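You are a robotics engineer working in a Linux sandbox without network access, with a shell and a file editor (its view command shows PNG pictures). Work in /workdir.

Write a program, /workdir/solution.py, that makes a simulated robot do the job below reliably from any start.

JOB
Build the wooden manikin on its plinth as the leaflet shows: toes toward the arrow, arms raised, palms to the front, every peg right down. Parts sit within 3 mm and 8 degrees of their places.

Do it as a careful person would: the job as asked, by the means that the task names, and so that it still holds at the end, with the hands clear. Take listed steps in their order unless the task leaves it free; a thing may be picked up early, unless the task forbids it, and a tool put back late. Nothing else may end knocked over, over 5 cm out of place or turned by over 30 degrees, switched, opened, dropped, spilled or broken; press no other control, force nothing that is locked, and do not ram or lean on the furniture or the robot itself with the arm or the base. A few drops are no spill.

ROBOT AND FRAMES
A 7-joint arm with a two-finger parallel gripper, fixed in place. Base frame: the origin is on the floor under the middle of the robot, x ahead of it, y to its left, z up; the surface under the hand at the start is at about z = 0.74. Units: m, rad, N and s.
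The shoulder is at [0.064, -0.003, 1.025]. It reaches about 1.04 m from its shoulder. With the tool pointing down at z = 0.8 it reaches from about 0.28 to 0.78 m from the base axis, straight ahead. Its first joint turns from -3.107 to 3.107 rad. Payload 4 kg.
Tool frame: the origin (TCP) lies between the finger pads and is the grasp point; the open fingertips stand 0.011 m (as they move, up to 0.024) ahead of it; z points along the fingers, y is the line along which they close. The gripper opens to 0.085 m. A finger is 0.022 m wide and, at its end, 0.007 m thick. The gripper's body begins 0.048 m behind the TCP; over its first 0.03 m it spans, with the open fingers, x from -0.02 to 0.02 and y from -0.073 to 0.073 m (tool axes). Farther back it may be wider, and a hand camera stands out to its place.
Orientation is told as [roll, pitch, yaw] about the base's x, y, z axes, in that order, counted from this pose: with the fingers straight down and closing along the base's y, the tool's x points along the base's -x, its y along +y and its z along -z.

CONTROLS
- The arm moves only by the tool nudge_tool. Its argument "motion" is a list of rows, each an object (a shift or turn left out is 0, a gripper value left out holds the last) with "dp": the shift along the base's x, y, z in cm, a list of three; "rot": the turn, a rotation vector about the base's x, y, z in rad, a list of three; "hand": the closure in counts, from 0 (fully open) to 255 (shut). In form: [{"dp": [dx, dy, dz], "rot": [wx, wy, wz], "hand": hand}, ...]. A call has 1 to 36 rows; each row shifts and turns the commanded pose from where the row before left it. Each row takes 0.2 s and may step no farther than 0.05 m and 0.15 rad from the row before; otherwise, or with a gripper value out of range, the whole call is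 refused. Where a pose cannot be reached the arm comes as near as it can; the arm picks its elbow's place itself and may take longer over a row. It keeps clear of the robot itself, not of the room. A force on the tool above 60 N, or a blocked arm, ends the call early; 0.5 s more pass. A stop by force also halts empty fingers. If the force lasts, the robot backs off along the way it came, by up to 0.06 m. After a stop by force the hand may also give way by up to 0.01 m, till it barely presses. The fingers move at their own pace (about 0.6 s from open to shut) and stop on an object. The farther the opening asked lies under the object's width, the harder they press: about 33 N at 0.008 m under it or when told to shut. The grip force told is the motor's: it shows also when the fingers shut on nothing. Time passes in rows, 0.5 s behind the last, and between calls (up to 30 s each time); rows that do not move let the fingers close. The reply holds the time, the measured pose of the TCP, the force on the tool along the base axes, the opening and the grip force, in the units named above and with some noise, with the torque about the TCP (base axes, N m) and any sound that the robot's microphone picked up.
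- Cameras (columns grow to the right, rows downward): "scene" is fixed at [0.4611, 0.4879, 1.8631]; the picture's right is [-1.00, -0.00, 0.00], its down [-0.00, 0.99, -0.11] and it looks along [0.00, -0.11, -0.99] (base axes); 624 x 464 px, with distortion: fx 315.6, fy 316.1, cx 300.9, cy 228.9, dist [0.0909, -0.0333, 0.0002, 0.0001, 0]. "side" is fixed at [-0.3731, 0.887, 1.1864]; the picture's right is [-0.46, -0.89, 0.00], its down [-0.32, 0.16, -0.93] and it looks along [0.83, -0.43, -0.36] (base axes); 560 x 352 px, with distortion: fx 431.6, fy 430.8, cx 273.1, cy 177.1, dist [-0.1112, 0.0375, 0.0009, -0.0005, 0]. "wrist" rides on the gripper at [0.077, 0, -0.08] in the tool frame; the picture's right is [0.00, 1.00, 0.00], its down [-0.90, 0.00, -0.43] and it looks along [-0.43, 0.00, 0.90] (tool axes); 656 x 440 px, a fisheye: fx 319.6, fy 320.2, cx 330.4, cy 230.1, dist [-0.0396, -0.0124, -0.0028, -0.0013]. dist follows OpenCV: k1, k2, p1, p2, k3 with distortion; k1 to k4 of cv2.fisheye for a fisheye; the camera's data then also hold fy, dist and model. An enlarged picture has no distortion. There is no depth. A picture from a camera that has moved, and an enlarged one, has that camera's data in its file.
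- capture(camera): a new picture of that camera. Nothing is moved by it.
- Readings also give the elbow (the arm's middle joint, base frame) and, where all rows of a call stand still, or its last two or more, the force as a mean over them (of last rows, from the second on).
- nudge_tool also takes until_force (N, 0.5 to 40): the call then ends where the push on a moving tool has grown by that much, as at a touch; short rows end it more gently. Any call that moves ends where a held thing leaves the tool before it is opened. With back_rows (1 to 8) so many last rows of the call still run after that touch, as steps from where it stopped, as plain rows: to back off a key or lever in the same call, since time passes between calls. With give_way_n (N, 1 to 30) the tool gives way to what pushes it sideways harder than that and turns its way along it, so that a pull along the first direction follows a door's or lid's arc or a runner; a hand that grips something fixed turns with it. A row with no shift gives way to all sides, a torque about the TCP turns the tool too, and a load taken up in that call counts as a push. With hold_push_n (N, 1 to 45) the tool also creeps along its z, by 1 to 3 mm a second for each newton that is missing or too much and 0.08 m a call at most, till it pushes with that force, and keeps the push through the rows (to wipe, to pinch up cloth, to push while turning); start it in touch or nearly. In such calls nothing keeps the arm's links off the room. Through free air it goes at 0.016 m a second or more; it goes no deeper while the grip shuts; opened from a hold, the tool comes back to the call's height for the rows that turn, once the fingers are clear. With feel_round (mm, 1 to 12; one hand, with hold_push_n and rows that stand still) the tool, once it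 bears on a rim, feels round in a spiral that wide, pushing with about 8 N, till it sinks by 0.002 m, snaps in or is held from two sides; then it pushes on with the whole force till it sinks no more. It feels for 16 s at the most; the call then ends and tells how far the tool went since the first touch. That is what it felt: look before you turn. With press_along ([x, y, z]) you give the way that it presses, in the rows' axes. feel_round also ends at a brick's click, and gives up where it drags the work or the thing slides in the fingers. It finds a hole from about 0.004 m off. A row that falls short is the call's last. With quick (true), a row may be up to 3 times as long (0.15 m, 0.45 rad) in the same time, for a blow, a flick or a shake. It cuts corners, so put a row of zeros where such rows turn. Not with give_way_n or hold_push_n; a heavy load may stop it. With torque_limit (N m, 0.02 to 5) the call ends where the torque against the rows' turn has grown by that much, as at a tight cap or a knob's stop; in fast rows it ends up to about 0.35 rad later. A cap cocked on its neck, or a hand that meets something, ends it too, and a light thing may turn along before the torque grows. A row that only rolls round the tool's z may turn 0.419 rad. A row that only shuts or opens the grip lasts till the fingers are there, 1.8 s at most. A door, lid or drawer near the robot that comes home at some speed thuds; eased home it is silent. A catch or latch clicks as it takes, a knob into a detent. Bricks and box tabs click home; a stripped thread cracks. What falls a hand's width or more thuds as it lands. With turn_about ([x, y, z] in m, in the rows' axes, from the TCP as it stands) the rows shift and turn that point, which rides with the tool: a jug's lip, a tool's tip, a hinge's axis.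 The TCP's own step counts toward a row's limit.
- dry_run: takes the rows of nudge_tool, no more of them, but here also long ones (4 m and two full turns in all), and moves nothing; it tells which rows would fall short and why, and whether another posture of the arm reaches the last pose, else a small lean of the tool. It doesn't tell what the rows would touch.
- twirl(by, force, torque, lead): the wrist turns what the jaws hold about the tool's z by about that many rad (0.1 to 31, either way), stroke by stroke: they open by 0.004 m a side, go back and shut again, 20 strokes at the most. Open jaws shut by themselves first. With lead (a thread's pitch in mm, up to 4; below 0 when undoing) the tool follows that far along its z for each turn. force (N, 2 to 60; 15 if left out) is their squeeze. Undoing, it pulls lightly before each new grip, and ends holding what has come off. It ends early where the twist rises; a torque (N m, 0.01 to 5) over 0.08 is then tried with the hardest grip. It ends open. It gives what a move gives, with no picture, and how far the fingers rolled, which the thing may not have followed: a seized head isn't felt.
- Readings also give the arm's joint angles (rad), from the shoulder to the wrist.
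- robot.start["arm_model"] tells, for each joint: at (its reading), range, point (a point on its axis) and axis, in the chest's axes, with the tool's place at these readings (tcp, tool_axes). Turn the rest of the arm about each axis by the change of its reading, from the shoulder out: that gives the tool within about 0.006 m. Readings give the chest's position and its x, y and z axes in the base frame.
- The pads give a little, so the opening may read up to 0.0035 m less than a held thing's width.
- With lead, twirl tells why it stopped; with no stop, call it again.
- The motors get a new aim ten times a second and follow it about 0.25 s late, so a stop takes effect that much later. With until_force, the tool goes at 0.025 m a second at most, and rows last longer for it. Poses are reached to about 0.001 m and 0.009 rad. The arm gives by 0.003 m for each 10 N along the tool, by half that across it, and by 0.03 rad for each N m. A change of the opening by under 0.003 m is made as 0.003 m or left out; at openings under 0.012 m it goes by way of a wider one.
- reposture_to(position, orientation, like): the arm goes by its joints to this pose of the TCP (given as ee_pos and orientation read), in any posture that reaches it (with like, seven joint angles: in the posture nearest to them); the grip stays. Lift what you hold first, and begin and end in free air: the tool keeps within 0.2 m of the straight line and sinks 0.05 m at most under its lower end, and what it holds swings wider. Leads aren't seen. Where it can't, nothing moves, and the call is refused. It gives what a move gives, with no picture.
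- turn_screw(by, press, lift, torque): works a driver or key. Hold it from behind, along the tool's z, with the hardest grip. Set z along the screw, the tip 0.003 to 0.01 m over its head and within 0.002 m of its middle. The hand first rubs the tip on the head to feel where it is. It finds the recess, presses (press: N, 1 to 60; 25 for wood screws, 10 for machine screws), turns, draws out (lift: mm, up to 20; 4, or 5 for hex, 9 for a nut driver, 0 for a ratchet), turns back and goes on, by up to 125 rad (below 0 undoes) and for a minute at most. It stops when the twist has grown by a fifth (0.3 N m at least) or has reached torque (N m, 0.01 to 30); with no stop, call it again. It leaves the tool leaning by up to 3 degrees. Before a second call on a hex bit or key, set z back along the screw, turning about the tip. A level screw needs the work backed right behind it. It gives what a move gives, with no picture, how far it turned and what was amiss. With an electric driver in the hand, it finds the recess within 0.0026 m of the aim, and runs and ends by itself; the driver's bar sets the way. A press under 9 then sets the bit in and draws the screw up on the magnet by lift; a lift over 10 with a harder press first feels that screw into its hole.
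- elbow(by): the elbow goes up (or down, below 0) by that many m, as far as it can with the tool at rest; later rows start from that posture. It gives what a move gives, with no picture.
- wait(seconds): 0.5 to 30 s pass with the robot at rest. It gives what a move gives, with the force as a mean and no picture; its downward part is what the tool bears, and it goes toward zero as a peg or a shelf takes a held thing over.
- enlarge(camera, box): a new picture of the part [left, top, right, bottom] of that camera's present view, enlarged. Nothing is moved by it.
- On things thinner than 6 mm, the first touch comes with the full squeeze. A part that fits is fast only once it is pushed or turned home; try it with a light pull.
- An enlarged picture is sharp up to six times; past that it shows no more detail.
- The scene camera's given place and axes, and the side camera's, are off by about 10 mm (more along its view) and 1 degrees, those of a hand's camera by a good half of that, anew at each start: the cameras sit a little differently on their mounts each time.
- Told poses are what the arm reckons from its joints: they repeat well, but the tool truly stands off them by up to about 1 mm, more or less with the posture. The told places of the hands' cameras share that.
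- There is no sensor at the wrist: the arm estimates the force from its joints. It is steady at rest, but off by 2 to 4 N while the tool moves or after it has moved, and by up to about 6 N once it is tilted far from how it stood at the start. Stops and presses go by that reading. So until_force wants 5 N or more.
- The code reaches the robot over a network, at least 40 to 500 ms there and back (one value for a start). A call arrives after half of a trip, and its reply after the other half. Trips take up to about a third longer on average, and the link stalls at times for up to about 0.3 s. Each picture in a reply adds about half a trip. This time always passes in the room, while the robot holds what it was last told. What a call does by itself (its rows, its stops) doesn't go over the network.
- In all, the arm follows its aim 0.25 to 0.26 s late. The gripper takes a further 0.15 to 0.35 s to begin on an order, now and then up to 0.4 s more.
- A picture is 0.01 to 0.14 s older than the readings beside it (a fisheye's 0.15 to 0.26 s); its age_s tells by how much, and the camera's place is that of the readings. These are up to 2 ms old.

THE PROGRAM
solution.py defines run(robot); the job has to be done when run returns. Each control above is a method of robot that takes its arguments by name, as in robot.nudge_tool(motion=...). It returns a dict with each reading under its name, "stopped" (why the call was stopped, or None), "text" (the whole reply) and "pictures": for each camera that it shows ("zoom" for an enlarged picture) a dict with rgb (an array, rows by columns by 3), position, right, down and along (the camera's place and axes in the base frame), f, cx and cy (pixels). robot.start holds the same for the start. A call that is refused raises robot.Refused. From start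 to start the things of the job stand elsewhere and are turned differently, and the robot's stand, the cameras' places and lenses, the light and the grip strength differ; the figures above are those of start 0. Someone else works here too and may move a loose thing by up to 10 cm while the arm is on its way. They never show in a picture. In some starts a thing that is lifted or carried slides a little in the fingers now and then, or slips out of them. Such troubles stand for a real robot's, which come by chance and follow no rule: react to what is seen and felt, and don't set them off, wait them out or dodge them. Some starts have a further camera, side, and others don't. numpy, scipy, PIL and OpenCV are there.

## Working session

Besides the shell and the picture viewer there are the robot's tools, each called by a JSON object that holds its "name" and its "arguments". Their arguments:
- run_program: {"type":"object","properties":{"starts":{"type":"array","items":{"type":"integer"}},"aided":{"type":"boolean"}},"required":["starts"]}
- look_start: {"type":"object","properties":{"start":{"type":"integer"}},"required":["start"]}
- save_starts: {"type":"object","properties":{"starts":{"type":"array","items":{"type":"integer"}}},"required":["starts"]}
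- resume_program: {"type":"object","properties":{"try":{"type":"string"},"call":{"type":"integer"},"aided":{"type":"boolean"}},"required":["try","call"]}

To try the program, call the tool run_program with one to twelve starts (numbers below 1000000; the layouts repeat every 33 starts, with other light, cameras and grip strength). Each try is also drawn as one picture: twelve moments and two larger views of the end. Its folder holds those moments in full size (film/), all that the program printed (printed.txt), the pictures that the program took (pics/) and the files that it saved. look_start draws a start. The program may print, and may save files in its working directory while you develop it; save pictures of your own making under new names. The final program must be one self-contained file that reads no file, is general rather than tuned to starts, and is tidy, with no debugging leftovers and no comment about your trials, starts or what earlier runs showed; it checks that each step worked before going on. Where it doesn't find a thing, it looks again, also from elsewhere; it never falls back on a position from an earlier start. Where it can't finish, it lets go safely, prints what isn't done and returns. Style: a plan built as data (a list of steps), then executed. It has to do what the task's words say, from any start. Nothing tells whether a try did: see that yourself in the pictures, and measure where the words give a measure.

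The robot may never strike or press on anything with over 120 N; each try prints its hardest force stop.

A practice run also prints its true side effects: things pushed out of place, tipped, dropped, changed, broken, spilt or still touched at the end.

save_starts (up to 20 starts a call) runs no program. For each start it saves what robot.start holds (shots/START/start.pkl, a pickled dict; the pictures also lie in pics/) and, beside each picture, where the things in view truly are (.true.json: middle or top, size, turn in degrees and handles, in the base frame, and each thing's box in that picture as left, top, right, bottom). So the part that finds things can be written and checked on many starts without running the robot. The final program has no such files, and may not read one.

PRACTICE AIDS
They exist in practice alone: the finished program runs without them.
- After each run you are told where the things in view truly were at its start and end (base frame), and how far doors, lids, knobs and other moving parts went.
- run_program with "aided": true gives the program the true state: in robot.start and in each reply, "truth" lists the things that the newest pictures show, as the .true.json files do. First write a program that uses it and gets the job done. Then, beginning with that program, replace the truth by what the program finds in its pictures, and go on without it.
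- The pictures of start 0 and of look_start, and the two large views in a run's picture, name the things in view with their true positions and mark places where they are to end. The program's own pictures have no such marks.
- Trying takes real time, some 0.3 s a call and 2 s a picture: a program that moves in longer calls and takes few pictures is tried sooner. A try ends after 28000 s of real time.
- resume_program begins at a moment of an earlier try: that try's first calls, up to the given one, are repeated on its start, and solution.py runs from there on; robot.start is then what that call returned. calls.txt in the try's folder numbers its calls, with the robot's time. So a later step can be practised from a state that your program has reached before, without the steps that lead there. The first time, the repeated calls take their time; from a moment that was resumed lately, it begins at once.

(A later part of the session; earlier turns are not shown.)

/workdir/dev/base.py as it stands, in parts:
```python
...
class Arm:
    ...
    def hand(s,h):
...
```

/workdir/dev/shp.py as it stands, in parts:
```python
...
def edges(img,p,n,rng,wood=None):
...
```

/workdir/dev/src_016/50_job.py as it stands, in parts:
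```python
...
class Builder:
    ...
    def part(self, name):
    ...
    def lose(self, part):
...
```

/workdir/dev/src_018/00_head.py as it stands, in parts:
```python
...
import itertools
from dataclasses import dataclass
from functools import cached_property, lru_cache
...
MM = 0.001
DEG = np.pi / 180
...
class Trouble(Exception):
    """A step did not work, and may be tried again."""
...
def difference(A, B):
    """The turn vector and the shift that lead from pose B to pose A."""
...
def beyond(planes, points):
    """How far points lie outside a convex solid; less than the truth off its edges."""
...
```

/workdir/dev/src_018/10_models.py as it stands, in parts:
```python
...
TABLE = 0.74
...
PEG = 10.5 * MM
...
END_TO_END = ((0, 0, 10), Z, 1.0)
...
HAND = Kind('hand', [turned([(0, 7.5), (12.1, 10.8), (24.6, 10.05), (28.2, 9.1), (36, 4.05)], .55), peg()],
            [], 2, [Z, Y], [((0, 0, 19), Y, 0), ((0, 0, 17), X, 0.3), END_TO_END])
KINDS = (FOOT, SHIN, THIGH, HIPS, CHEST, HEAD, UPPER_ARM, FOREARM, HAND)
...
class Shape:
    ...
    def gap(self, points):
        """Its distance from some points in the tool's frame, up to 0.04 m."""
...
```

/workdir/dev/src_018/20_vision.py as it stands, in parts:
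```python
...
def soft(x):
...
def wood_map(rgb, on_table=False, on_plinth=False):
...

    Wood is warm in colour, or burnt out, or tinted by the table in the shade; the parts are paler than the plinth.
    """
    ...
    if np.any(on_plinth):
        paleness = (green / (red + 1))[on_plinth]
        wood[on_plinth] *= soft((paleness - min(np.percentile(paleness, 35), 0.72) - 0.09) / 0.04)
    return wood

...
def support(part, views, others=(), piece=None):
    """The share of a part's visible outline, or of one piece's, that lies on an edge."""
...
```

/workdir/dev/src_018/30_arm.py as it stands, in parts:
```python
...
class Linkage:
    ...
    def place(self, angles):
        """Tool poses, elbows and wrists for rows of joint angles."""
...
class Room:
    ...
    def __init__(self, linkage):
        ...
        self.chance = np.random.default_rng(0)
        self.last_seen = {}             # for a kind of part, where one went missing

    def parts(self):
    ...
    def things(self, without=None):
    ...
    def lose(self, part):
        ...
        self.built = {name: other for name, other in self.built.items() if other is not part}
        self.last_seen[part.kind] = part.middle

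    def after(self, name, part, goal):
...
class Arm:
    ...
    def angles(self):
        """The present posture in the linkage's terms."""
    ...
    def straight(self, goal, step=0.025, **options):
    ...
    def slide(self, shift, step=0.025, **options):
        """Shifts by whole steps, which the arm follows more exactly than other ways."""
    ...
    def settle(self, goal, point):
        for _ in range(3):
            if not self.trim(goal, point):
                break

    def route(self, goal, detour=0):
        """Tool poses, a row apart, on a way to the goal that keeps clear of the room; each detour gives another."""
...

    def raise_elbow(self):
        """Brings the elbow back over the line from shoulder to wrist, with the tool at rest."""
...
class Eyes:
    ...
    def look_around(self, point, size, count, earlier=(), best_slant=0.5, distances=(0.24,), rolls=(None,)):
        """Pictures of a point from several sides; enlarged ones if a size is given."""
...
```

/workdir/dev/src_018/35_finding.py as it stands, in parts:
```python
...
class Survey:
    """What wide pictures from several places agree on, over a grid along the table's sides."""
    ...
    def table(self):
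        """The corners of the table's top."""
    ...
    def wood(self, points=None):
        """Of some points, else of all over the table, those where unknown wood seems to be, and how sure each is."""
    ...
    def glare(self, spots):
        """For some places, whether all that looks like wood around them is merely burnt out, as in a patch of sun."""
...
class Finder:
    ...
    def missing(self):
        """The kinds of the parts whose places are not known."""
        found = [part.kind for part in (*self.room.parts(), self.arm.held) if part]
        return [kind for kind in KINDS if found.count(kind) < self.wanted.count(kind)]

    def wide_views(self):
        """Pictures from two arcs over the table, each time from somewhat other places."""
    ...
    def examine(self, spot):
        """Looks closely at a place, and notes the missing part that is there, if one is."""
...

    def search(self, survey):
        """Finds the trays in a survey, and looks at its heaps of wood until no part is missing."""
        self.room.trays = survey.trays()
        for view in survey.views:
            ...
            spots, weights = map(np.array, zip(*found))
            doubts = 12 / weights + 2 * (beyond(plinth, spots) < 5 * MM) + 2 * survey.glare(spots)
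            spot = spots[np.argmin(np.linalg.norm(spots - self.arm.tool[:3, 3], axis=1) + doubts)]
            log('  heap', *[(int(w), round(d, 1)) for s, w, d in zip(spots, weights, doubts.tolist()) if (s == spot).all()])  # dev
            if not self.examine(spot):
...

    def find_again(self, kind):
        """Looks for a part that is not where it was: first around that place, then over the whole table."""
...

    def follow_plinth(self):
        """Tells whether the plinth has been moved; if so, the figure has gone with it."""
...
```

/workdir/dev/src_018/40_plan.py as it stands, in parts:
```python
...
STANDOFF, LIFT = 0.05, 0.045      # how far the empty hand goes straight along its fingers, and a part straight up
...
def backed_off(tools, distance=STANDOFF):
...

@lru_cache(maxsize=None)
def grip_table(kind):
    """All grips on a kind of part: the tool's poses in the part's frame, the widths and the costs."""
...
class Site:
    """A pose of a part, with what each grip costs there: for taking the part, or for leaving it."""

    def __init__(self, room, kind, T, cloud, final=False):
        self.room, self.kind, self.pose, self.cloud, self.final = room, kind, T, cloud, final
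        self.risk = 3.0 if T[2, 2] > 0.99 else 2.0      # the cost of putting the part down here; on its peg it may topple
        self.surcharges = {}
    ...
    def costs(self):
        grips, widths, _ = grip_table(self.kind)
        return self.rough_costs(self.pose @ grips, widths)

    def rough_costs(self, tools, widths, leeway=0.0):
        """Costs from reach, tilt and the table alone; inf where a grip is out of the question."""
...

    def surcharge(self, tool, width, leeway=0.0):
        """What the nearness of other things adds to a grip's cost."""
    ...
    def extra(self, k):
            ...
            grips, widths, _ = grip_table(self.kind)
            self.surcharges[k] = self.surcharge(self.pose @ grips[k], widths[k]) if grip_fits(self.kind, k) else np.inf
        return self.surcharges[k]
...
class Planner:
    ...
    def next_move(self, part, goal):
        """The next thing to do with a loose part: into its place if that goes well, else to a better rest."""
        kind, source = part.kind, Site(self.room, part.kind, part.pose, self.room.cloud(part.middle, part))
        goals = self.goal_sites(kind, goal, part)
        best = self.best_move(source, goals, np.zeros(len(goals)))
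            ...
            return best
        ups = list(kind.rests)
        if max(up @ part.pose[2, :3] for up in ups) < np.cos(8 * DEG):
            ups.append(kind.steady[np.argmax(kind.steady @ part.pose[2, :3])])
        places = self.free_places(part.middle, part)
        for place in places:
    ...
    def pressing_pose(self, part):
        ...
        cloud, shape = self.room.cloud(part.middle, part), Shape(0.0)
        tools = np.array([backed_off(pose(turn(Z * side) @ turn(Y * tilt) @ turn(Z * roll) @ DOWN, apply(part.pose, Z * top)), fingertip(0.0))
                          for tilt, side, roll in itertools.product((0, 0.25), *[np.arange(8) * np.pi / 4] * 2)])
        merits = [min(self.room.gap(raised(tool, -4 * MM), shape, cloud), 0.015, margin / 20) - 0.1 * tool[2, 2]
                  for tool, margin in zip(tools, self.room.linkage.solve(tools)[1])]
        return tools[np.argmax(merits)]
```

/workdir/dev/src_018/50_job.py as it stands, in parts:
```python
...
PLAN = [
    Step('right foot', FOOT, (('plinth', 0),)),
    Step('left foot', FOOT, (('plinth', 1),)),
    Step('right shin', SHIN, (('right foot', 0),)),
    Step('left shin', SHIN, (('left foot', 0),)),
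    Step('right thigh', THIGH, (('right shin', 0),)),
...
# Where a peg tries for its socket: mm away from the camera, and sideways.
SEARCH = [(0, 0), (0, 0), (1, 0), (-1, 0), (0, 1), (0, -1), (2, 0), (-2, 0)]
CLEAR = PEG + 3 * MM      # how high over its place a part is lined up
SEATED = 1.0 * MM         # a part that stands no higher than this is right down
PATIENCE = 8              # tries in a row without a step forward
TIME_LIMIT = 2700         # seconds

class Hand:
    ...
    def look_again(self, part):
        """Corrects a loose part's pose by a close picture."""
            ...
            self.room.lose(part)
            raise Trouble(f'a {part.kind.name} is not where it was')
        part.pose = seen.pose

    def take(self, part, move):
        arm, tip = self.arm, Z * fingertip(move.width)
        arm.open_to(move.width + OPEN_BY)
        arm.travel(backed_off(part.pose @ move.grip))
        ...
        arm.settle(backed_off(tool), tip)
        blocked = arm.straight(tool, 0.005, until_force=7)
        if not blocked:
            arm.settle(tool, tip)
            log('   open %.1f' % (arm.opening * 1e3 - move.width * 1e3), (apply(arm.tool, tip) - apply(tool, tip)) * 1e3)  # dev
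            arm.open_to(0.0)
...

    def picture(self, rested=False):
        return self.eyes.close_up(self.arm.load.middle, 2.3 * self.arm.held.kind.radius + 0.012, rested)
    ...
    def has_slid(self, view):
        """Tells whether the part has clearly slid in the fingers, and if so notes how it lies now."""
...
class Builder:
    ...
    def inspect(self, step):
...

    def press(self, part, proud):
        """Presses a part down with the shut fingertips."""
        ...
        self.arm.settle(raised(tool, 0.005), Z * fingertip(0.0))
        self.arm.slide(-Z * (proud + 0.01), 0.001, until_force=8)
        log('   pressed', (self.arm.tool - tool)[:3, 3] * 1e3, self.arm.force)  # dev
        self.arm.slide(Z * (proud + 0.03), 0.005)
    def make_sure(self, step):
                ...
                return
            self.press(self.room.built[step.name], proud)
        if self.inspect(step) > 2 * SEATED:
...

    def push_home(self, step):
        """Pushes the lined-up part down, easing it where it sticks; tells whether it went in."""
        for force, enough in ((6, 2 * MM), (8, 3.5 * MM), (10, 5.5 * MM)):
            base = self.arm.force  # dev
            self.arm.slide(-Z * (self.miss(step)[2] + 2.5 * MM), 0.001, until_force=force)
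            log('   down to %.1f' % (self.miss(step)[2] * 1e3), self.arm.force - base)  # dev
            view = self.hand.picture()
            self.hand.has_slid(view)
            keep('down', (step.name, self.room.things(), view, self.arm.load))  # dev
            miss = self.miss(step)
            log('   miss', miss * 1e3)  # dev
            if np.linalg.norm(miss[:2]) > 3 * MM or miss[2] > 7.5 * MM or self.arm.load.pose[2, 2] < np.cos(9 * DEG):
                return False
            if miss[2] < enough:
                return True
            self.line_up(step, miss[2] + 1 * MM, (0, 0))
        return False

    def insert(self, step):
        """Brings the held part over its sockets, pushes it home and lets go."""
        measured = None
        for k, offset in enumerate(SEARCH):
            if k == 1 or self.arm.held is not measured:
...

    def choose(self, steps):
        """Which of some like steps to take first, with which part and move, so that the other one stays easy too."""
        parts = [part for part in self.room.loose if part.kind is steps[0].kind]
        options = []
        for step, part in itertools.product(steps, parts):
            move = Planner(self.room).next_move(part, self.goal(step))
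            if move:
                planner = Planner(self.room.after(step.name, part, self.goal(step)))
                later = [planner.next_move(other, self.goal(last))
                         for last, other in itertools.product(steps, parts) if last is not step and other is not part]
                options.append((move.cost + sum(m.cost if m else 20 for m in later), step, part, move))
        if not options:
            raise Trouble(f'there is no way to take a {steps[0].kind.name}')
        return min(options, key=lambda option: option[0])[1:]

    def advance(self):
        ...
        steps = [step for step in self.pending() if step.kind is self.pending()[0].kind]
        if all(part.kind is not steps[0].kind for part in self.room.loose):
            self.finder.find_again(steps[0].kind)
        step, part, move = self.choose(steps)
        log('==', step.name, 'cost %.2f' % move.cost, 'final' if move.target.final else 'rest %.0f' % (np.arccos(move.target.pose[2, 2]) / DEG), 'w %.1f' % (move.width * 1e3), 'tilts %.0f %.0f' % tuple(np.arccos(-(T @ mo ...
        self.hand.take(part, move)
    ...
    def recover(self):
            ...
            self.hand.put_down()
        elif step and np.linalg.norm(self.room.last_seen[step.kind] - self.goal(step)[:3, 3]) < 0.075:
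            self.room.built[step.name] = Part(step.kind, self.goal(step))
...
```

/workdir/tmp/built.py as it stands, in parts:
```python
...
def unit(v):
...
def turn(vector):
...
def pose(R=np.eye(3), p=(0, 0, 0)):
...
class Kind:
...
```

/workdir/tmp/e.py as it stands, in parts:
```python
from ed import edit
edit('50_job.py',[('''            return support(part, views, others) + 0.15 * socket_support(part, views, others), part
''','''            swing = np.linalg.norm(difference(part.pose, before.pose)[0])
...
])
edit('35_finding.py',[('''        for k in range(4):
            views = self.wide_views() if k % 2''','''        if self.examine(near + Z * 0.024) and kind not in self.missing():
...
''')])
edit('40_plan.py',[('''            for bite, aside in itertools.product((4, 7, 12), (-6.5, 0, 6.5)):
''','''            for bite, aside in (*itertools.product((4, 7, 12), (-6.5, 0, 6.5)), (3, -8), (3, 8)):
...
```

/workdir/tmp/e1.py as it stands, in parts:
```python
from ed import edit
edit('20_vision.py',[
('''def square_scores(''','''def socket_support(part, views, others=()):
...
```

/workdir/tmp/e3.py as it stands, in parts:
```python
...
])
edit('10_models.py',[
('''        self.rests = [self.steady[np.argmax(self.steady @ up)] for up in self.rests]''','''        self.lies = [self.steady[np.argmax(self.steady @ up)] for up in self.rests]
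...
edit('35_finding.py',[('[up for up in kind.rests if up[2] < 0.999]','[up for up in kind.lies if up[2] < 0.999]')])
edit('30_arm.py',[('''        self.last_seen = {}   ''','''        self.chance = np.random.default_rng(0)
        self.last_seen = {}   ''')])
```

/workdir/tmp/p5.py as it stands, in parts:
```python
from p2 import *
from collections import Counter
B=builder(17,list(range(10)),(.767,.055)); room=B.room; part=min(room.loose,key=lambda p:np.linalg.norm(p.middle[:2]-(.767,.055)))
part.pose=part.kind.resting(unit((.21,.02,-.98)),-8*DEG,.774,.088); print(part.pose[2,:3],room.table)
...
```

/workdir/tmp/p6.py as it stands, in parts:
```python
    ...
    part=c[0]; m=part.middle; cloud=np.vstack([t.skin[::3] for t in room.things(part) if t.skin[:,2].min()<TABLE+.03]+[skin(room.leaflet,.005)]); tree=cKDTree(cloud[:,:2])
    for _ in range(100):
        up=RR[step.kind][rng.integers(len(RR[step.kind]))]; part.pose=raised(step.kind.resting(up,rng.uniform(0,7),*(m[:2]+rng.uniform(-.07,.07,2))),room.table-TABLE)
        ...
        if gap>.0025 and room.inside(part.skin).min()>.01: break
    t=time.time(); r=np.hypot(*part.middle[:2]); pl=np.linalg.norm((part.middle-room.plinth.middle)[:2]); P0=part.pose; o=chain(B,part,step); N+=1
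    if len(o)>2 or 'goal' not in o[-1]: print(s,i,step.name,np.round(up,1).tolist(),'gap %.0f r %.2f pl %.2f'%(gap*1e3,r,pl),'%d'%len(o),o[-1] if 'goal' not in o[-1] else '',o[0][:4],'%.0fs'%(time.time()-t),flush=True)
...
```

```bash
cd /workdir; tmp/lg.sh 018 22 1500 1700 | cut -c1-150; grep -n "stopped:" runs/018_start*/log.txt | grep -v touch | cut -c1-200 | head; grep -v '^ *$' runs/018_start22/printed.txt | head -5; awk '$2>1535 && $2<1612' runs/018_start22/calls.txt | tr '\n' ';'; python3 - <<'EOF'
import sys; sys.path.insert(0,'/workdir/tmp')
from q1 import *
room=room_of('/workdir/runs/018_start22')
print(); print(room.plinth.middle, room.inside(room.plinth.middle), room.edges)
for p in room.loose:
    if p.kind is UPPER_ARM: print(p.middle, room.inside(p.middle))
for f in sorted(os.listdir('/workdir/rooms')) if (os:=__import__('os')) else []:
    d=unpack(pickle.load(open('/workdir/rooms/'+f,'rb'))); room.edges=d['edges']
    print(f[:-4],'pl %.0f r %.2f'%(room.inside(d['plinth'].middle)*1e3,np.hypot(*d['plinth'].middle[:2])), 'min part %.0f'%min(room.inside(p.middle)*1e3 for p in d['loose']),end='; ')
EOF
```

```text
1517 socket chest [-0.08 -0.15 -0.27] [-0.1 -0.08 1.95] 0.85
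1517 SITS head [-0.03 -0.1 -0.02] [0.12 0.05 0.56] 0.91
1517 == right upper arm cost 0.42 final w 16.2 tilts 2 0 tcp [19. 0. 30.44]
1535 at pick [0.1 -0.74 0.06] [-0.79 0.14 0.13] 0.97
1543 closed 16.4 for 16.2 [-2. 2.3 2.4] 30.4
1555 TROUBLE the upper arm slipped out of the fingers
1570 plinth [-0.04 -0.01 -0.09] 0.90
1580 socket chest [0.24 -0.47 0.47] [-0.12 0.2 0.36] 0.81
1580 SITS head [0. -0.19 0.27] [-0.1 0.03 1.26] 0.81
1580 == right upper arm cost 0.49 final w 16.2 tilts 4 0 tcp [19. 0. 30.44]
1591 at pick [-0.56 -0.28 0.23] [-1.09 0.87 -0.33] 0.97
1600 closed 16.4 for 16.2 [-1.1 1.7 0.4] 30.9
1609 TROUBLE the upper arm slipped out of the fingers
1627 plinth [-0.01 -0.08 -0.03] 0.89
1638 socket chest [0.13 0.1 0. ] [0.01 0.13 0.09] 0.80
1638 SITS head [-0.08 -0.16 0.12] [-0.2 0.07 0.37] 0.84
1662 spot [401.02 569.32]
1689 heap (87, 0.1)
Trouble: a thigh is not where it was
Trouble: the upper arm slipped out of the fingers
Trouble: the upper arm slipped out of the fingers
Trouble: a upper arm is not to be found
Given up: the time is up
711 1535.3 s enlarge;712 1536.6 s nudge_tool;713 1537.6 s nudge_tool;714 1538.6 s nudge_tool;715 1541.6 s nudge_tool;716 1543.1 s nudge_tool;717 1545.6 s nudge_tool;718 1554.7 s nudge_tool;719 1556.5 s nudge_tool;720 1559.8 s nudge_tool;721 1561.2 s wait;722 1561.5 s enlarge;723 1568.0 s nudge_tool;724 1569.5 s wait;725 1569.8 s enlarge;726 1573.0 s nudge_tool;727 1574.3 s wait;728 1574.6 s enlarge;729 1578.7 s nudge_tool;730 1580.1 s wait;731 1580.4 s enlarge;732 1583.6 s nudge_tool;733 1588.3 s nudge_tool;734 1589.8 s reposture_to;735 1591.2 s wait;736 1591.6 s enlarge;737 1592.8 s nudge_tool;738 1593.8 s nudge_tool;739 1594.8 s nudge_tool;740 1597.7 s nudge_tool;741 1598.7 s nudge_tool;742 1600.1 s nudge_tool;743 1602.5 s nudge_tool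;744 1609.4 s nudge_tool;745 1611.2 s nudge_tool;
[0.43  0.391 0.751] 0.28428479362155107 [[-0.707  0.707 -0.656]
 [ 0.707  0.707 -1.004]
 [-0.707 -0.707  0.296]
 [ 0.707 -0.707 -0.652]]
[0.541 0.239 0.767] 0.2552102054303827
[0.633 0.132 0.767] 0.2446389511624722
0 pl 245 r 0.64 min part 51; 1 pl 223 r 0.52 min part 54; 12 pl 144 r 0.45 min part 109; 14 pl 253 r 0.65 min part 52; 15 pl 295 r 0.59 min part 135; 17 pl 265 r 0.60 min part 37; 18 pl 250 r 0.60 min part 42; 21 pl 293 r 0.65 min part 41; 22 pl 284 r 0.58 min part 43; 24 pl 213 r 0.51 min part 78; 3 pl 256 r 0.51 min part 63; 30 pl 173 r 0.72 min part 40; 31 pl 257 r 0.71 min part 42; 32 pl 319 r 0.58 min part 97; 4 pl 257 r 0.51 min part 86; 6 pl 349 r 0.64 min part 70; 9 pl 247 r 0.60 min part 77; 
```

```bash
cd /workdir/tmp; cat > q5.py <<'EOF'
from p4 import *
def carry(B,part,step,verbose=True):
    m=Planner(B.room).next_move(part,B.goal(step))
    if not m or not m.target.final: return None
    arm=B.arm; room=B.room
    tool=raised(part.pose@m.grip)
    B.arm.robot.q=None
    room.loose.remove(part); arm.held=Part(part.kind,inverse(m.grip)); arm.opening=m.width
    type(arm).tool=property(lambda self: self._t); arm._t=tool
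    arm.angles=lambda: arm.linkage.solve(arm._t)[0][0]
    B.aim=m.target.pose
    t=time.time(); goal=B.spying_poses(step)[0]; t1=time.time(); path=arm.route(goal); t2=time.time()
    P=np.array([T[:3,3] for T in [tool]+path])
    return P,t1-t,t2-t1
if __name__=='__main__':
  for xy in ((.541,.239),(.633,.132)):
    B=builder(22,9); part=min(B.room.loose,key=lambda p:np.linalg.norm(p.middle[:2]-xy))
    P,a,b=carry(B,part,PLAN[9]); print(np.c_[P*1e3,B.room.inside(P)*1e3].round().astype(int)[::2].tolist(),a,b)
EOF
python3 q5.py; cd ..; ls runs/018_start22/film
```

```text
[[544, 235, 834, 254], [574, 223, 858, 267], [629, 190, 911, 283], [673, 152, 964, 283], [706, 112, 1015, 232], [731, 67, 1070, 182], [748, 19, 1127, 136], [757, -32, 1187, 94], [758, -1, 1201, 115], [751, 72, 1187, 171], [735, 147, 1174, 236], [710, 216, 1162, 303], [675, 285, 1151, 325], [630, 352, 1142, 310], [582, 406, 1136, 305], [521, 460, 1132, 311], [474, 476, 1113, 333], [439, 463, 1082, 342], [421, 458, 1072, 325]] 0.3008463382720947 0.8974044322967529
[[628, 135, 833, 244], [634, 139, 873, 250], [635, 145, 949, 256], [632, 174, 992, 274], [626, 225, 1007, 306], [614, 278, 1023, 334], [596, 330, 1039, 349], [572, 381, 1056, 331], [543, 429, 1073, 317], [507, 476, 1091, 310], [467, 517, 1108, 309], [421, 555, 1126, 314], [369, 589, 1145, 327], [315, 616, 1162, 346], [256, 638, 1180, 336], [195, 652, 1198, 303], [248, 624, 1167, 320], [302, 587, 1137, 332], [357, 537, 1107, 336], [405, 481, 1081, 330], [421, 458, 1072, 325]] 0.2965865135192871 1.5238478183746338
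00_0s.png
01_50s.png
02_139s.png
03_225s.png
04_352s.png
05_708s.png
06_875s.png
07_1207s.png
08_1488s.png
09_1836s.png
10_2508s.png
11_2720s.png
```

```bash
cd /workdir/tmp; cat ed.py; cat > e40.py <<'EOF'
from ed import edit
edit('20_vision.py', [
("the parts are paler than the plinth.", "the parts are yellower than the plinth."),
("""        paleness = (green / (red + 1))[on_plinth]
        wood[on_plinth] *= soft((paleness - min(np.percentile(paleness, 35), 0.72) - 0.09) / 0.04)
""", """        hue = ((green - blue) / np.maximum(red - blue, 25))[on_plinth]
        limit = np.clip(np.percentile(hue, 30) + 0.09, 0.42, 0.48) + 0.12 * soft((red[on_plinth] / white - 0.75) / 0.4)
        wood[on_plinth] *= soft((hue - limit) / 0.05)
"""),
])
edit('10_models.py', [
("""            [], 2, [Z, Y], [((0, 0, 19), Y, 0), ((0, 0, 17), X, 0.3), END_TO_END])""",
 """            [], 2, [Z, (.15, 1, 0)],
            [((0, 0, 19), Y, 0), ((0, 0, 17), X, 0.3), END_TO_END, *(((0, 0, 17), (1, y, 0), 0.5) for y in (-.15, .15))])"""),
])
edit('30_arm.py', [
("        self.last_seen = {}             # for a kind of part, where one went missing\n",
 "        self.lost = []                  # parts that went missing, where they were last\n"),
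("        self.last_seen[part.kind] = part.middle\n", "        self.lost.append(part)\n"),
(("    def route(self, goal, detour=0):", "    def raise_elbow(self):"), '''    def ways(self, goal, detour):
        """Joint angles along many ways to a goal. They pass over or beside both ends; half of them keep low for long."""
        chance, count = np.random.default_rng(detour), 300
        spread = np.linspace(0, 1, count)[:, None] ** 0.7 * (0.13, 0.13, 0.16)
        first, last = np.array([[self.tool] * count, [goal] * count])
        for stops in (first, last):
            shifts = chance.normal(0, spread) * chance.uniform(0, 1.3, (count, 1))
            stops[:, :3, 3] += np.c_[shifts[:, :2], np.abs(shifts[:, 2])]
        low = np.where((first > last)[:, 2:3, 3:], first, last)
        low[:, 2, 3] = np.minimum(first, last)[:, 2, 3]
        stops = np.stack([self.linkage.solve(T)[0] for T in (first, low, last)], 1)
        stops[::2, 1] = stops[::2, ::2].mean(1)
        start, end = self.angles(), self.linkage.solve(goal)[0][0]
        stops = np.clip(stops + chance.normal(0, 0.1 * detour, stops.shape),
                        np.minimum(self.linkage.LOW, start), np.maximum(self.linkage.HIGH, start))
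        stops = np.hstack([np.tile(start, (count, 1, 1)), stops, np.tile(end, (count, 1, 1))])
        shares = [np.interp(np.linspace(-0.6, 4.6, 66), range(5), one) for one in np.eye(5)]
        return ndimage.gaussian_filter1d(shares, 1.8, mode='nearest').T @ stops

    def route(self, goal, detour=0):
        """Tool poses, a row apart, on a short way to the goal that keeps clear of the room; each detour gives another.

        A part is carried low, and well within the table's edges.
        """
        if self.linkage.solve(goal)[1][0] < -0.03:
            raise Trouble('a pose is out of reach')
        ways = self.ways(goal, detour)
        poses = self.linkage.place(ways.reshape(-1, 6))[0].reshape(*ways.shape[:2], 4, 4)
        moves, places = np.diff(poses, axis=1, prepend=poses[:, :1]), poses[..., :3, 3]
        rows = np.maximum(np.linalg.norm(moves[..., :3, 3], axis=2) / 0.04,
                          np.linalg.norm(moves[..., :3, :3], axis=(2, 3)) / 0.17)
        height = places[..., 2] - TABLE
        risk = height / 0.08 + 8 * np.maximum(1 - self.room.inside(places) / (0.08 + height / 2), 0)
        shape, cloud = self.shape(), self.room.cloud()
        ends = [min(self.room.gap(T, shape, cloud), 0.03) for T in (self.tool, goal)]
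        best = (-np.inf, None)
        for k in np.argsort((rows * (1 + risk * bool(self.held))).sum(1)):
            run = np.cumsum(rows[k])
            marks = np.linspace(0, run[-1], int(run[-1] * 2) + 2)
            marks = marks[np.argsort(np.arange(len(marks)) * 0.382 % 1)]
            worst = np.inf
            for mark, T in zip(marks, self.along(ways[k], run, marks)):
                wanted = min(0.03, ends[0] + 0.004 * mark, ends[1] + 0.004 * (run[-1] - mark))
                worst = min(worst, self.room.gap(T, shape, cloud) - wanted)
                if worst <= best[0]:
                    break
            else:
                count = int(run[-1]) + 2
                eased = np.interp(np.arange(1, count + 2), (0, 2, count, count + 2), (0, 1, count - 1, count))
                best = (worst, [*self.along(ways[k], run, eased * run[-1] / count), goal])
                if worst > -0.002:
                    break
        if best[0] < -0.02:
            raise Trouble('there is no clear way')
        return best[1]

    def along(self, way, run, marks):
        """The tool's poses at some marks on a way, given how far each of the way's points lies along it."""
        return self.linkage.place(np.transpose([np.interp(marks, run, angles) for angles in way.T]))[0]

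'''),
])
edit('35_finding.py', [
('''        """The kinds of the parts whose places are not known."""
        found = [part.kind for part in (*self.room.parts(), self.arm.held) if part]
        return [kind for kind in KINDS if found.count(kind) < self.wanted.count(kind)]
''', '''        """How many parts of each kind there are whose places are not known."""
        return Counter(self.wanted) - Counter(part.kind for part in (*self.room.parts(), self.arm.held) if part)
'''),
('''    def search(self, survey):
        """Finds the trays in a survey, and looks at its heaps of wood until no part is missing."""
''', '''    def search(self, survey, near=None, in_glare=True):
        """Finds the trays in a survey, and looks at its heaps of wood until no part is missing.

        It begins near a place, else near the hand; the heaps that may be mere glare come last, if at all.
        """
'''),
("""            doubts = 12 / weights + 2 * (beyond(plinth, spots) < 5 * MM) + 2 * survey.glare(spots)
            spot = spots[np.argmin(np.linalg.norm(spots - self.arm.tool[:3, 3], axis=1) + doubts)]
""", """            doubts = 12 / weights + 0.3 * (beyond(plinth, spots) < 5 * MM) + 2 * survey.glare(spots)
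            if doubts.min() > 2 and not in_glare:
                break
            spot = spots[np.argmin(np.linalg.norm(spots - (self.arm.tool[:3, 3] if near is None else near), axis=1) + doubts)]
"""),
(("    def find_again(self, kind):", "    def follow_plinth(self):"), '''    def find_again(self, kind, place):
        """Looks for a missing part: first under a place and around it, then over the whole table."""
        near, count = np.r_[place[:2], TABLE + 0.024], self.missing()[kind]
        if count:
            self.examine(near)
        for k in range(4):
            if self.missing()[kind] < max(count, 1):
                return
            views = self.wide_views() if k % 2 else self.eyes.look_around(near, None, 4 + k, distances=(0.31,))
            keep('again', (self.corners, views))  # dev
            self.search(Survey(self.room, self.corners, views), near, k % 2)

'''),
])
edit('00_head.py', [("from dataclasses import", "from collections import Counter\nfrom dataclasses import")])
edit('40_plan.py', [
("def __init__(self, room, kind, T, cloud, final=False):\n        self.room, self.kind, self.pose, self.cloud, self.final = room, kind, T, cloud, final\n",
 "def __init__(self, room, kind, T, cloud, final=False, leeway=0.0):\n        self.room, self.kind, self.pose, self.cloud, self.final = room, kind, T, cloud, final\n"
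 "        self.leeway = leeway                            # how much closer to things the fingers may come than in a plan\n"),
("return self.rough_costs(self.pose @ grips, widths)", "return self.rough_costs(self.pose @ grips, widths, self.leeway)"),
("def rough_costs(self, tools, widths, leeway=0.0):", "def rough_costs(self, tools, widths, leeway):"),
("def surcharge(self, tool, width, leeway=0.0):", "def surcharge(self, tool, width, leeway):"),
("self.surcharge(self.pose @ grips[k], widths[k]) if grip_fits", "self.surcharge(self.pose @ grips[k], widths[k], self.leeway) if grip_fits"),
("        kind, source = part.kind, Site(self.room, part.kind, part.pose, self.room.cloud(part.middle, part))\n",
 "        kind, up = part.kind, part.pose[2, :3]\n        source = Site(self.room, kind, part.pose, self.room.cloud(part.middle, part), leeway=0.5 * MM)\n"),
("""        ups = list(kind.rests)
        if max(up @ part.pose[2, :3] for up in ups) < np.cos(8 * DEG):
            ups.append(kind.steady[np.argmax(kind.steady @ part.pose[2, :3])])
""", """        steady = kind.steady[np.argmax(kind.steady @ up)]
        up = up if steady @ up > np.cos(4 * DEG) else steady
        ups = [up, *(rest for rest in kind.rests if rest @ up < np.cos(8 * DEG))]
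"""),
])
edit('50_job.py', [
("""SEARCH = [(0, 0), (0, 0), (1, 0), (-1, 0), (0, 1), (0, -1), (2, 0), (-2, 0)]
""", """SEARCH = [(0, 0), (0, 0), (1.5, 0), (-1.5, 0), (0, 1.5), (0, -1.5)]
# How a peg that sticks in the mouth is eased in: a step aside (mm along x and y), then a push (N).
PUSHES = [((0, 0), 6), ((0, 0), 12), ((0, 0), 18), ((1, 0), 15), ((-2, 0), 15), ((1, 1), 15), ((0, -2), 15)]
"""),
("PATIENCE = 8  ", "PATIENCE = 15 "),
("TIME_LIMIT = 2700", "TIME_LIMIT = 4200"),
("""        blocked = arm.straight(tool, 0.005, until_force=7)
        if not blocked:
            arm.settle(tool, tip)
""", """        touched = arm.straight(tool, 0.005, until_force=7)
        blocked = touched and np.linalg.norm(difference(tool, arm.tool)[1]) > 2 * MM
        if not blocked:
            if not touched:
                arm.settle(tool, tip)
"""),
("""                part.pose = seen.pose
                return shift[2]
""", """                part.pose = seen.pose
                return shift[2]
            if support(seen, views, others) < 0.15:
                break
"""),
("def press(self, part, proud):", "def press(self, part, proud, force):"),
("0.001, until_force=8)\n        log('   pressed'", "0.001, until_force=force)\n        log('   pressed'"),
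("""        for _ in range(3):
            proud = self.inspect(step)""", """        for force in (9, 13, 18):
            proud = self.inspect(step)"""),
("self.press(self.room.built[step.name], proud)", "self.press(self.room.built[step.name], proud, force)"),
(("    def push_home(self, step):", "    def insert(self, step):"), '''    def push_home(self, step):
        """Pushes the lined-up part down, and tells whether its peg went in.

        A peg that has entered is not drawn back, as the part under it would come along.
        """
        for aside, force in PUSHES:
            base = self.arm.force  # dev
            self.arm.slide(np.r_[aside, 0] * MM)
            self.arm.slide(-Z * (self.miss(step)[2] + 2.5 * MM), 0.001, until_force=force)
            log('   down to %.1f' % (self.miss(step)[2] * 1e3), self.arm.force - base)  # dev
            view = self.hand.picture()
            self.hand.has_slid(view)
            keep('down', (step.name, self.room.things(), view, self.arm.load))  # dev
            miss = self.miss(step)
            log('   miss', miss * 1e3)  # dev
            if np.linalg.norm(miss[:2]) > 3.5 * MM or miss[2] > PEG + 0.3 * MM or self.arm.load.pose[2, 2] < np.cos(9 * DEG):
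                return False
            if miss[2] < (2 if force < 15 else 5) * MM:
                return True
        return miss[2] < 8 * MM

'''),
("""        if all(part.kind is not steps[0].kind for part in self.room.loose):
            self.finder.find_again(steps[0].kind)
""", """        if all(part.kind is not steps[0].kind for part in (*self.room.loose, *self.room.lost)):
            self.finder.find_again(steps[0].kind, self.room.plinth.middle)
        while self.room.lost:
            lost = self.room.lost.pop()
            self.finder.find_again(lost.kind, lost.middle)
"""),
("""            raise Trouble(f'there is no way to take a {steps[0].kind.name}')""",
 """            raise Trouble(f'the {steps[0].name} ' + ('cannot be taken' if parts else 'is not to be found'))"""),
("elif step and np.linalg.norm(self.room.last_seen[step.kind] - self.goal(step)[:3, 3]) < 0.075:",
 "elif step and np.linalg.norm(self.room.lost[-1].middle - self.goal(step)[:3, 3]) < 0.075:"),
("f'a {part.kind.name} is not where it was'", "f'the {part.kind.name} is not where it was'"),
])
EOF
python3 e40.py && python3 q5.py && python3 q4.py | head -3; python3 q1.py
```

```text
def edit(f,pairs):
    f='/workdir/dev/src/'+f if '/' not in f else f
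    s=open(f).read()
    for a,b in pairs:
        if isinstance(a,tuple):
            assert s.count(a[0])==1,(f,s.count(a[0]),a[0])
            i=s.index(a[0]); j=s.index(a[1],i+1) if a[1] else len(s); s=s[:i]+b+s[j:]
        else:
            assert s.count(a)==1,(f,s.count(a),a)
            s=s.replace(a,b)
    open(f,'w').write(s)
[[544, 235, 834, 254], [564, 250, 861, 279], [594, 276, 922, 319], [608, 297, 992, 344], [600, 315, 1061, 351], [554, 366, 1086, 354], [501, 414, 1103, 351], [442, 455, 1119, 338], [421, 464, 1090, 329]] 0.3281722068786621 1.8086204528808594
[[628, 135, 833, 244], [629, 144, 852, 250], [631, 177, 892, 275], [628, 209, 934, 295], [618, 239, 977, 309], [603, 265, 1020, 318], [583, 289, 1061, 321], [564, 312, 1098, 323], [546, 334, 1129, 326], [528, 357, 1156, 329], [509, 377, 1183, 330], [487, 396, 1209, 328], [464, 412, 1234, 323], [440, 429, 1248, 319], [434, 451, 1185, 330], [427, 459, 1110, 330], [421, 458, 1072, 325]] 0.3226475715637207 3.4483821392059326
[0.544 0.192 0.746] [ 0.155  0.987 -0.037] [[-0.054 -0.998 -0.033]
 [ 0.054  0.998 -0.033]
 [ 0.     0.     1.   ]] 0.7399269622187264 [0.342 0.378 0.75 ] -44.90615327964036 0.7397103778098563
[0.749 0.001 0.769] 0.8402503826770223 0.7021117210388184
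[0.749 0.002 0.769] 0.8674797193521764 0.9002940654754639
[(array([757.,  10.]), 266, False), (array([629., 262.]), 146, True), (array([631., 411.]), 124, True), (array([561., 413.]), 123, True), (array([386., 472.]), 115, True), (array([633., 482.]), 70, True), (array([662., 242.]), 67, True), (array([607., 303.]), 62, True), (array([589., 261.]), 47, True), (array([658., 287.]), 42, True), (array([596., 412.]), 36, True), (array([552.,  67.]), 22, True), (array([582., 333.]), 20, True), (array([ 663., -353.]), 15, True), (array([641., 545.]), 11, True), (array([ 678., -404.]), 9, False), (array([732., -61.]), 7, False), (array([468., 575.]), 6, True), (array([654.,  -1.]), 4, False), (array([ 790., -496.]), 4, False), (array([731.,  -6.]), 3, False), (array([ 667., -156.]), 3, True), (array([ 562., -343.]), 2, False)]
```

```bash
cd /workdir/tmp; cat > e41.py <<'EOF'
from ed import edit
edit('10_models.py', [("[Z, (.15, 1, 0)],", "[Z, Y],")])
edit('40_plan.py', [("up = up if steady @ up > np.cos(4 * DEG) else steady", "up = up if steady @ up > np.cos(8 * DEG) else steady")])
EOF
python3 e41.py; python3 q4.py | sed -n 4p
cat > q6.py <<'EOF'
from q5 import *
rng=np.random.default_rng(1); rooms=sorted(int(f[:-4]) for f in os.listdir('/workdir/rooms')); out=[]
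for n in range(int(sys.argv[1])):
    s=rng.choice(rooms); i=rng.integers(15); B=builder(s,int(i)); c=[p for p in B.room.loose if p.kind is PLAN[i].kind]
    if not c: continue
    try: r=carry(B,c[0],PLAN[i])
    except Trouble as e: print(s,i,e); continue
    if r is None: continue
    P,a,b=r; over=(P[:,2].max()-max(P[-1,2],P[0,2]))*1e3; ins=(B.room.inside(P).min()-min(B.room.inside(P[[0,-1]])))*1e3
    out.append((over,ins,len(P),b,(P[:,2]-TABLE).sum()))
    if over>80 or ins<-50 or b>2: print(s,i,'over %.0f edge %.0f rows %d cpu %.1f'%out[-1][:4])
print(np.mean(out,0),np.percentile(out,90,axis=0))
EOF
python3 q6.py 70
```

```text
['6.3 w20 t32/60>[0.0, 0.0, 1.0]', '0.2 w11 t0/0>goal']
22 14 over 3 edge -40 rows 30 cpu 4.1
24 14 over 3 edge -42 rows 15 cpu 2.0
6 4 over 23 edge -60 rows 28 cpu 2.4
30 8 over 0 edge 0 rows 45 cpu 2.8
24 4 over 28 edge -8 rows 34 cpu 3.4
0 11 over 169 edge -113 rows 25 cpu 1.6
1 4 over 13 edge 0 rows 38 cpu 2.4
22 14 over 3 edge -40 rows 30 cpu 2.7
6 8 over 33 edge -69 rows 19 cpu 1.2
24 12 over 45 edge -105 rows 22 cpu 2.1
4 8 over 35 edge 0 rows 59 cpu 3.7
9 12 over 11 edge 0 rows 26 cpu 2.6
32 11 over 68 edge -8 rows 28 cpu 4.0
22 11 over 13 edge -4 rows 33 cpu 2.0
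6 10 over 0 edge -44 rows 43 cpu 2.3
32 4 over 24 edge 0 rows 46 cpu 2.8
21 9 over 138 edge -54 rows 21 cpu 1.2
32 14 over 24 edge -102 rows 21 cpu 1.7
[ 21.403 -15.408  22.206   1.215   4.478] [45.164  0.    33.8    2.651  7.135]
```

```bash
cd /workdir/tmp; rm -f fail_*.pkl; python3 - <<'EOF'
s=open('p6.py').read()
a=s.index("    for _ in range(100):"); b=s.index("    t=time.time(); r=")
s=s[:a]+'''    slip=int(sys.argv[1])%2
    for _ in range(300):
        up=RR[step.kind][rng.integers(len(RR[step.kind]))]
        xy=B.goal(step)[:2,3]+rng.normal(0,.06,2) if slip else m[:2]+rng.uniform(-.07,.07,2)
        part.pose=raised(step.kind.resting(up,rng.uniform(0,7),*xy),room.table-TABLE)
        gap=tree.query(part.skin[:,:2])[0].min()
        if gap>.0025 and room.inside(part.skin).min()>.01: break
        on=[t for t in (room.plinth,*room.trays) if (np.abs(apply(inverse(t.pose),part.middle)[:2])<t.kind.corners.max(0)[:2]-.012).all()]
        if on and slip:
            part.pose=raised(part.pose,on[0].pose[2,3]-room.table); oth=[p.skin for p in room.parts() if p is not part]
            gap=-1 if not oth else cKDTree(np.vstack(oth)).query(part.skin)[0].min()
            if gap>.002: gap=-gap; break
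'''+s[b:]
open('p6.py','w').write(s)
EOF
(python3 p6.py 10 280 > b10.txt &) ; python3 p6.py 11 280 > b11.txt; sleep 20; cat b10.txt; echo; cat b11.txt
```

```text
30 7 chest [0.1, 1.0, 0.2] gap 0 r 0.70 pl 0.29 1 NOGRIP NOGR 3s
6 10 left upper arm [0.2, -0.6, -0.8] gap 35 r 0.72 pl 0.46 3  12.3 5s
32 9 right upper arm [-0.1, -0.9, 0.3] gap 4 r 0.51 pl 0.18 3  10.3 4s
21 10 left upper arm [0.2, 0.6, -0.8] gap 12 r 0.69 pl 0.29 4  15.9 6s
14 3 left shin [-0.0, -0.0, -1.0] gap 7 r 0.70 pl 0.35 3  8.7  7s
1 9 right upper arm [0.2, 0.6, -0.8] gap 5 r 0.53 pl 0.22 4  17.1 7s
6 10 left upper arm [0.2, 0.0, -1.0] gap 80 r 0.67 pl 0.50 3  14.4 6s
22 6 hips [0.0, 0.0, -1.0] gap 24 r 0.56 pl 0.13 3  8.0  2s
30 0 right foot [-1.0, -0.1, 0.0] gap 17 r 0.61 pl 0.11 3  12.3 4s
32 9 right upper arm [0.2, 0.6, -0.8] gap 5 r 0.49 pl 0.20 4  17.6 8s
12 11 right forearm [-0.0, 0.0, -1.0] gap 70 r 0.69 pl 0.25 3  11.1 4s
30 11 right forearm [1.0, 0.1, -0.0] gap 6 r 0.83 pl 0.25 1 NOGRIP NOGR 0s
21 9 right upper arm [-0.1, -0.9, 0.3] gap 7 r 0.64 pl 0.16 3  10.0 3s
15 10 left upper arm [0.2, 0.0, -1.0] gap 6 r 0.62 pl 0.34 4  19.9 8s
24 10 left upper arm [0.2, 0.6, -0.8] gap 3 r 0.63 pl 0.29 5  18.1 16s
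15 10 left upper arm [-0.0, 1.0, -0.0] gap 4 r 0.70 pl 0.41 3  11.1 3s
21 10 left upper arm [-0.0, 1.0, -0.0] gap 15 r 0.72 pl 0.33 3  11.0 4s
18 10 left upper arm [-0.0, 1.0, -0.0] gap 56 r 0.73 pl 0.43 3  10.5 4s
116

9 14 left hand [-0.1, 1.0, -0.0] gap -7 r 0.62 pl 0.05 1 NOGRIP NOGR 9s
6 13 right hand [-0.1, 1.0, -0.0] gap 4 r 0.69 pl 0.09 1 NOGRIP NOGR 0s
32 10 left upper arm [-0.0, 1.0, -0.0] gap 10 r 0.48 pl 0.11 3  10.2 4s
31 12 left forearm [-0.5, 0.9, -0.0] gap 26 r 0.80 pl 0.11 1 NOGRIP NOGR 0s
30 12 left forearm [1.0, 0.1, -0.0] gap 18 r 0.84 pl 0.11 1 NOGRIP NOGR 0s
24 9 right upper arm [0.2, 0.0, -1.0] gap 61 r 0.69 pl 0.19 5  19.9 5s
17 0 right foot [-0.3, 0.5, -0.8] gap -46 r 0.60 pl 0.04 3  16.3 7s
31 6 hips [-0.1, 1.0, -0.1] gap 18 r 0.61 pl 0.10 3  7.9  2s
17 9 right upper arm [-0.0, 1.0, -0.0] gap 24 r 0.71 pl 0.11 3  12.2 5s
32 10 left upper arm [-0.1, 0.9, 0.3] gap 12 r 0.62 pl 0.11 3  10.0 3s
24 7 chest [0.0, -0.0, -1.0] gap 5 r 0.42 pl 0.10 3  10.6 3s
31 14 left hand [-0.1, 1.0, -0.0] gap -3 r 0.68 pl 0.05 3  13.3 4s
30 9 right upper arm [0.2, 0.0, -1.0] gap 15 r 0.58 pl 0.18 4  17.2 6s
1 6 hips [-0.1, 1.0, -0.1] gap -44 r 0.62 pl 0.16 3  7.2  1s
1 13 right hand [-0.1, 1.0, -0.0] gap 5 r 0.43 pl 0.09 1 NOGRIP NOGR 0s
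6 8 head [-0.8, -0.6, 0.2] gap 9 r 0.73 pl 0.09 1 NOGRIP NOGR 1s
17 10 left upper arm [0.2, -0.6, -0.8] gap -27 r 0.63 pl 0.06 3  12.4 15s
1 10 left upper arm [-0.0, 1.0, -0.0] gap 65 r 0.67 pl 0.15 3  10.8 7s
9 14 left hand [0.1, -1.0, -0.0] gap 14 r 0.68 pl 0.08 1 NOGRIP NOGR 0s
1 13 right hand [-0.1, 1.0, -0.0] gap 5 r 0.49 pl 0.20 3  11.1 1s
1 13 right hand [-0.1, 1.0, -0.0] gap 39 r 0.51 pl 0.12 3  11.0 1s
14 7 chest [0.0, -0.0, -1.0] gap 12 r 0.56 pl 0.12 3  9.5  2s
15 6 hips [0.1, -1.0, -0.1] gap 24 r 0.50 pl 0.12 3  7.2  1s
31 14 left hand [-0.1, 1.0, -0.0] gap 5 r 0.78 pl 0.11 1 NOGRIP NOGR 0s
0 13 right hand [-0.1, 1.0, -0.0] gap -2 r 0.68 pl 0.04 1 NOGRIP NOGR 6s
99
```

```bash
cd /workdir/tmp; cat > e42.py <<'EOF'
from ed import edit
edit('40_plan.py', [
("""@lru_cache(maxsize=None)
def grip_table(kind):""", '''def pointing(point, tilts):
    """Poses of the tool, from all sides and at some tilts, that have its shut fingertips at a point."""
    return backed_off(np.array([pose(turn(Z * side) @ turn(Y * tilt) @ turn(Z * roll) @ DOWN, point) for tilt, side, roll
                                in itertools.product(tilts, *[np.arange(8) * np.pi / 4] * 2)]), fingertip(0.0))


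@lru_cache(maxsize=None)
def grip_table(kind):'''),
("""        tools = np.array([backed_off(pose(turn(Z * side) @ turn(Y * tilt) @ turn(Z * roll) @ DOWN, apply(part.pose, Z * top)), fingertip(0.0))
                          for tilt, side, roll in itertools.product((0, 0.25), *[np.arange(8) * np.pi / 4] * 2)])
""", """        tools = pointing(apply(part.pose, Z * top), (0, 0.25))
"""),
("        return tools[np.argmax(merits)]\n", '''        return tools[np.argmax(merits)]

    def shifts_out(self, part, cloud):
        """The ways along which a part can be shoved without meeting anything; those that end in the open come first."""
        own, found = apply(part.pose, part.kind.sparse_skin), []
        around = cKDTree(cloud[cloud[:, 2] > own[:, 2].min() + 3 * MM])
        for angle, length in itertools.product(np.arange(16) * np.pi / 8, (0.025, 0.055)):
            shift = turn(Z * angle) @ X * length
            gaps, end = around.query(own + np.linspace(0, shift, 9)[:, None])[0].min(1), part.middle + shift
            if gaps.min() > min(gaps[0] - 0.5 * MM, 5 * MM) and self.room.inside(end) > min(self.room.inside(part.middle), 0.08):
                found.append((min(gaps[-1], 0.03) + 0.4 * min(np.linalg.norm(end - self.room.plinth.middle), 0.2)
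                              - 0.6 * abs(np.linalg.norm(end[:2]) - 0.55) + self.room.chance.uniform(0, 0.008), shift))
        return [shift for _, shift in sorted(found, key=lambda f: -f[0])]

    def stroke(self, part):
        """Where the shut fingertips begin and end a stroke that shoves a part out of a tight place, and its shift."""
        room, shape, own = self.room, Shape(0.0), part.skin
        cloud = room.cloud(part.middle, part)
        tools = pointing(part.middle, (0.1, 0.4, 0.7, 0.95, 1.15))
        tools[:, 2, 3] += max(own[:, 2].min(), room.table) + 2.5 * MM - shape.lowest(tools)
        both = np.vstack([cloud, own])
        for shift in self.shifts_out(part, cloud):
            way = unit(shift)
            behind = ((part.middle - own) @ way).max()
            for play in (0.015, 0.028):
                starts, ends = (pose(p=offset - way * behind) @ tools for offset in (-way * play, shift - way * 0.01))
                margins = np.min([room.linkage.solve(T)[1] for T in (starts, ends, backed_off(starts), backed_off(ends))], 0)
                for start, end in zip(starts[margins > 0.03], ends[margins > 0.03]):
                    if (all(room.gap(backed_off(start, back), shape, both) > 1.5 * MM for back in (0, 0.02, STANDOFF))
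                            and all(room.gap(T, shape, cloud) > 1.5 * MM
                                    for T in (backed_off(end), *line_between(start, end, 0.012)[::-1]))):
                        return start, end, shift
        raise Trouble(f'the fingers cannot get at the {part.kind.name}')
'''),
])
edit('50_job.py', [
("    def picture(self, rested=False):", '''    def shove(self, part):
        """Pushes a part that cannot be taken to where there is more room."""
        arm = self.arm
        start, end, shift = Planner(self.room).stroke(part)
        log('== shove', part.kind.name, shift * 1e3, 'tilt %.0f' % (np.arccos(-start[2, 2]) / DEG))  # dev
        arm.open_to(0.0)
        arm.travel(backed_off(start))
        self.look_again(part)
        if not arm.straight(start, 0.005, until_force=7):
            arm.straight(end, 0.003, until_force=9)
            part.pose = shifted(part.pose, shift)
        self.room.lose(part)
        arm.straight(backed_off(arm.tool), 0.01)

    def picture(self, rested=False):'''),
('''    def choose(self, steps):
        """Which of some like steps to take first, with which part and move, so that the other one stays easy too."""
        parts = [part for part in self.room.loose if part.kind is steps[0].kind]
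        options = []
''', '''    def choose(self, steps, parts):
        """Which of some like steps to take first, with which part and move, so that the other one stays easy too."""
        options = [(np.inf, steps[0], parts[0], None)]
'''),
("""        if not options:
            raise Trouble(f'the {steps[0].name} ' + ('cannot be taken' if parts else 'is not to be found'))
""", ""),
("""        step, part, move = self.choose(steps)
""", """        parts = [part for part in self.room.loose if part.kind is steps[0].kind]
        if not parts:
            raise Trouble(f'the {steps[0].name} is not to be found')
        step, part, move = self.choose(steps, parts)
        if not move:
            self.hand.shove(part)
            return
"""),
])
EOF
python3 e42.py; cat > q7.py <<'EOF'
from p4 import *
for f in sorted(glob.glob('/workdir/tmp/fail_*.pkl')):
    s,i,P0=pickle.load(open(f,'rb')); B=builder(s,int(i)); room=B.room; step=PLAN[i]
    part=[p for p in room.loose if p.kind is step.kind][0]; part.pose=P0; out=[]
    for n in range(4):
        t=time.time()
        try: a,b,sh=Planner(room).stroke(part)
        except Trouble as e: out.append('NONE %.0fs'%(time.time()-t)); break
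        out.append('L%.0f t%.0f %.0fs'%(np.linalg.norm(sh)*1e3,np.arccos(-a[2,2])/DEG,time.time()-t))
        part.pose=shifted(part.pose,sh)
        if not (np.abs(apply(inverse(room.plinth.pose),part.middle)[:2])<(.07,.0525)).all():
            part.pose=raised(part.pose,room.table-part.skin[:,2].min())
            while min(beyond(PLINTH.faces[0]@inverse(room.plinth.pose),part.skin))<0.001: part.pose=shifted(part.pose,unit(sh)*.003)
        P1=part.pose; o=chain(B,part,step)
        if 'goal' in o[-1]: out.append('OK%d'%len(o)); break
        part.pose=P1
    print(s,step.name,out,flush=True)
EOF
python3 q7.py
```

```text
30 right forearm ['NONE 5s']
30 chest ['L25 t54 49s', 'L25 t66 24s', 'L25 t66 25s', 'L25 t66 36s']
9 left hand ['L55 t40 1s', 'L55 t54 1s', 'OK2']
6 right hand ['L25 t23 16s', 'L55 t40 0s', 'OK2']
1 right hand ['L25 t66 1s', 'OK3']
31 left forearm ['L25 t40 3s', 'L55 t40 1s', 'L25 t40 3s', 'NONE 19s']
6 head ['L25 t6 11s', 'NONE 14s']
30 left forearm ['L25 t23 2s', 'OK1']
9 left hand ['L25 t66 5s', 'OK4']
31 left hand ['L25 t40 1s', 'L55 t23 0s', 'L55 t23 1s', 'OK3']
0 right hand ['L55 t66 4s', 'L55 t66 2s', 'OK1']
```

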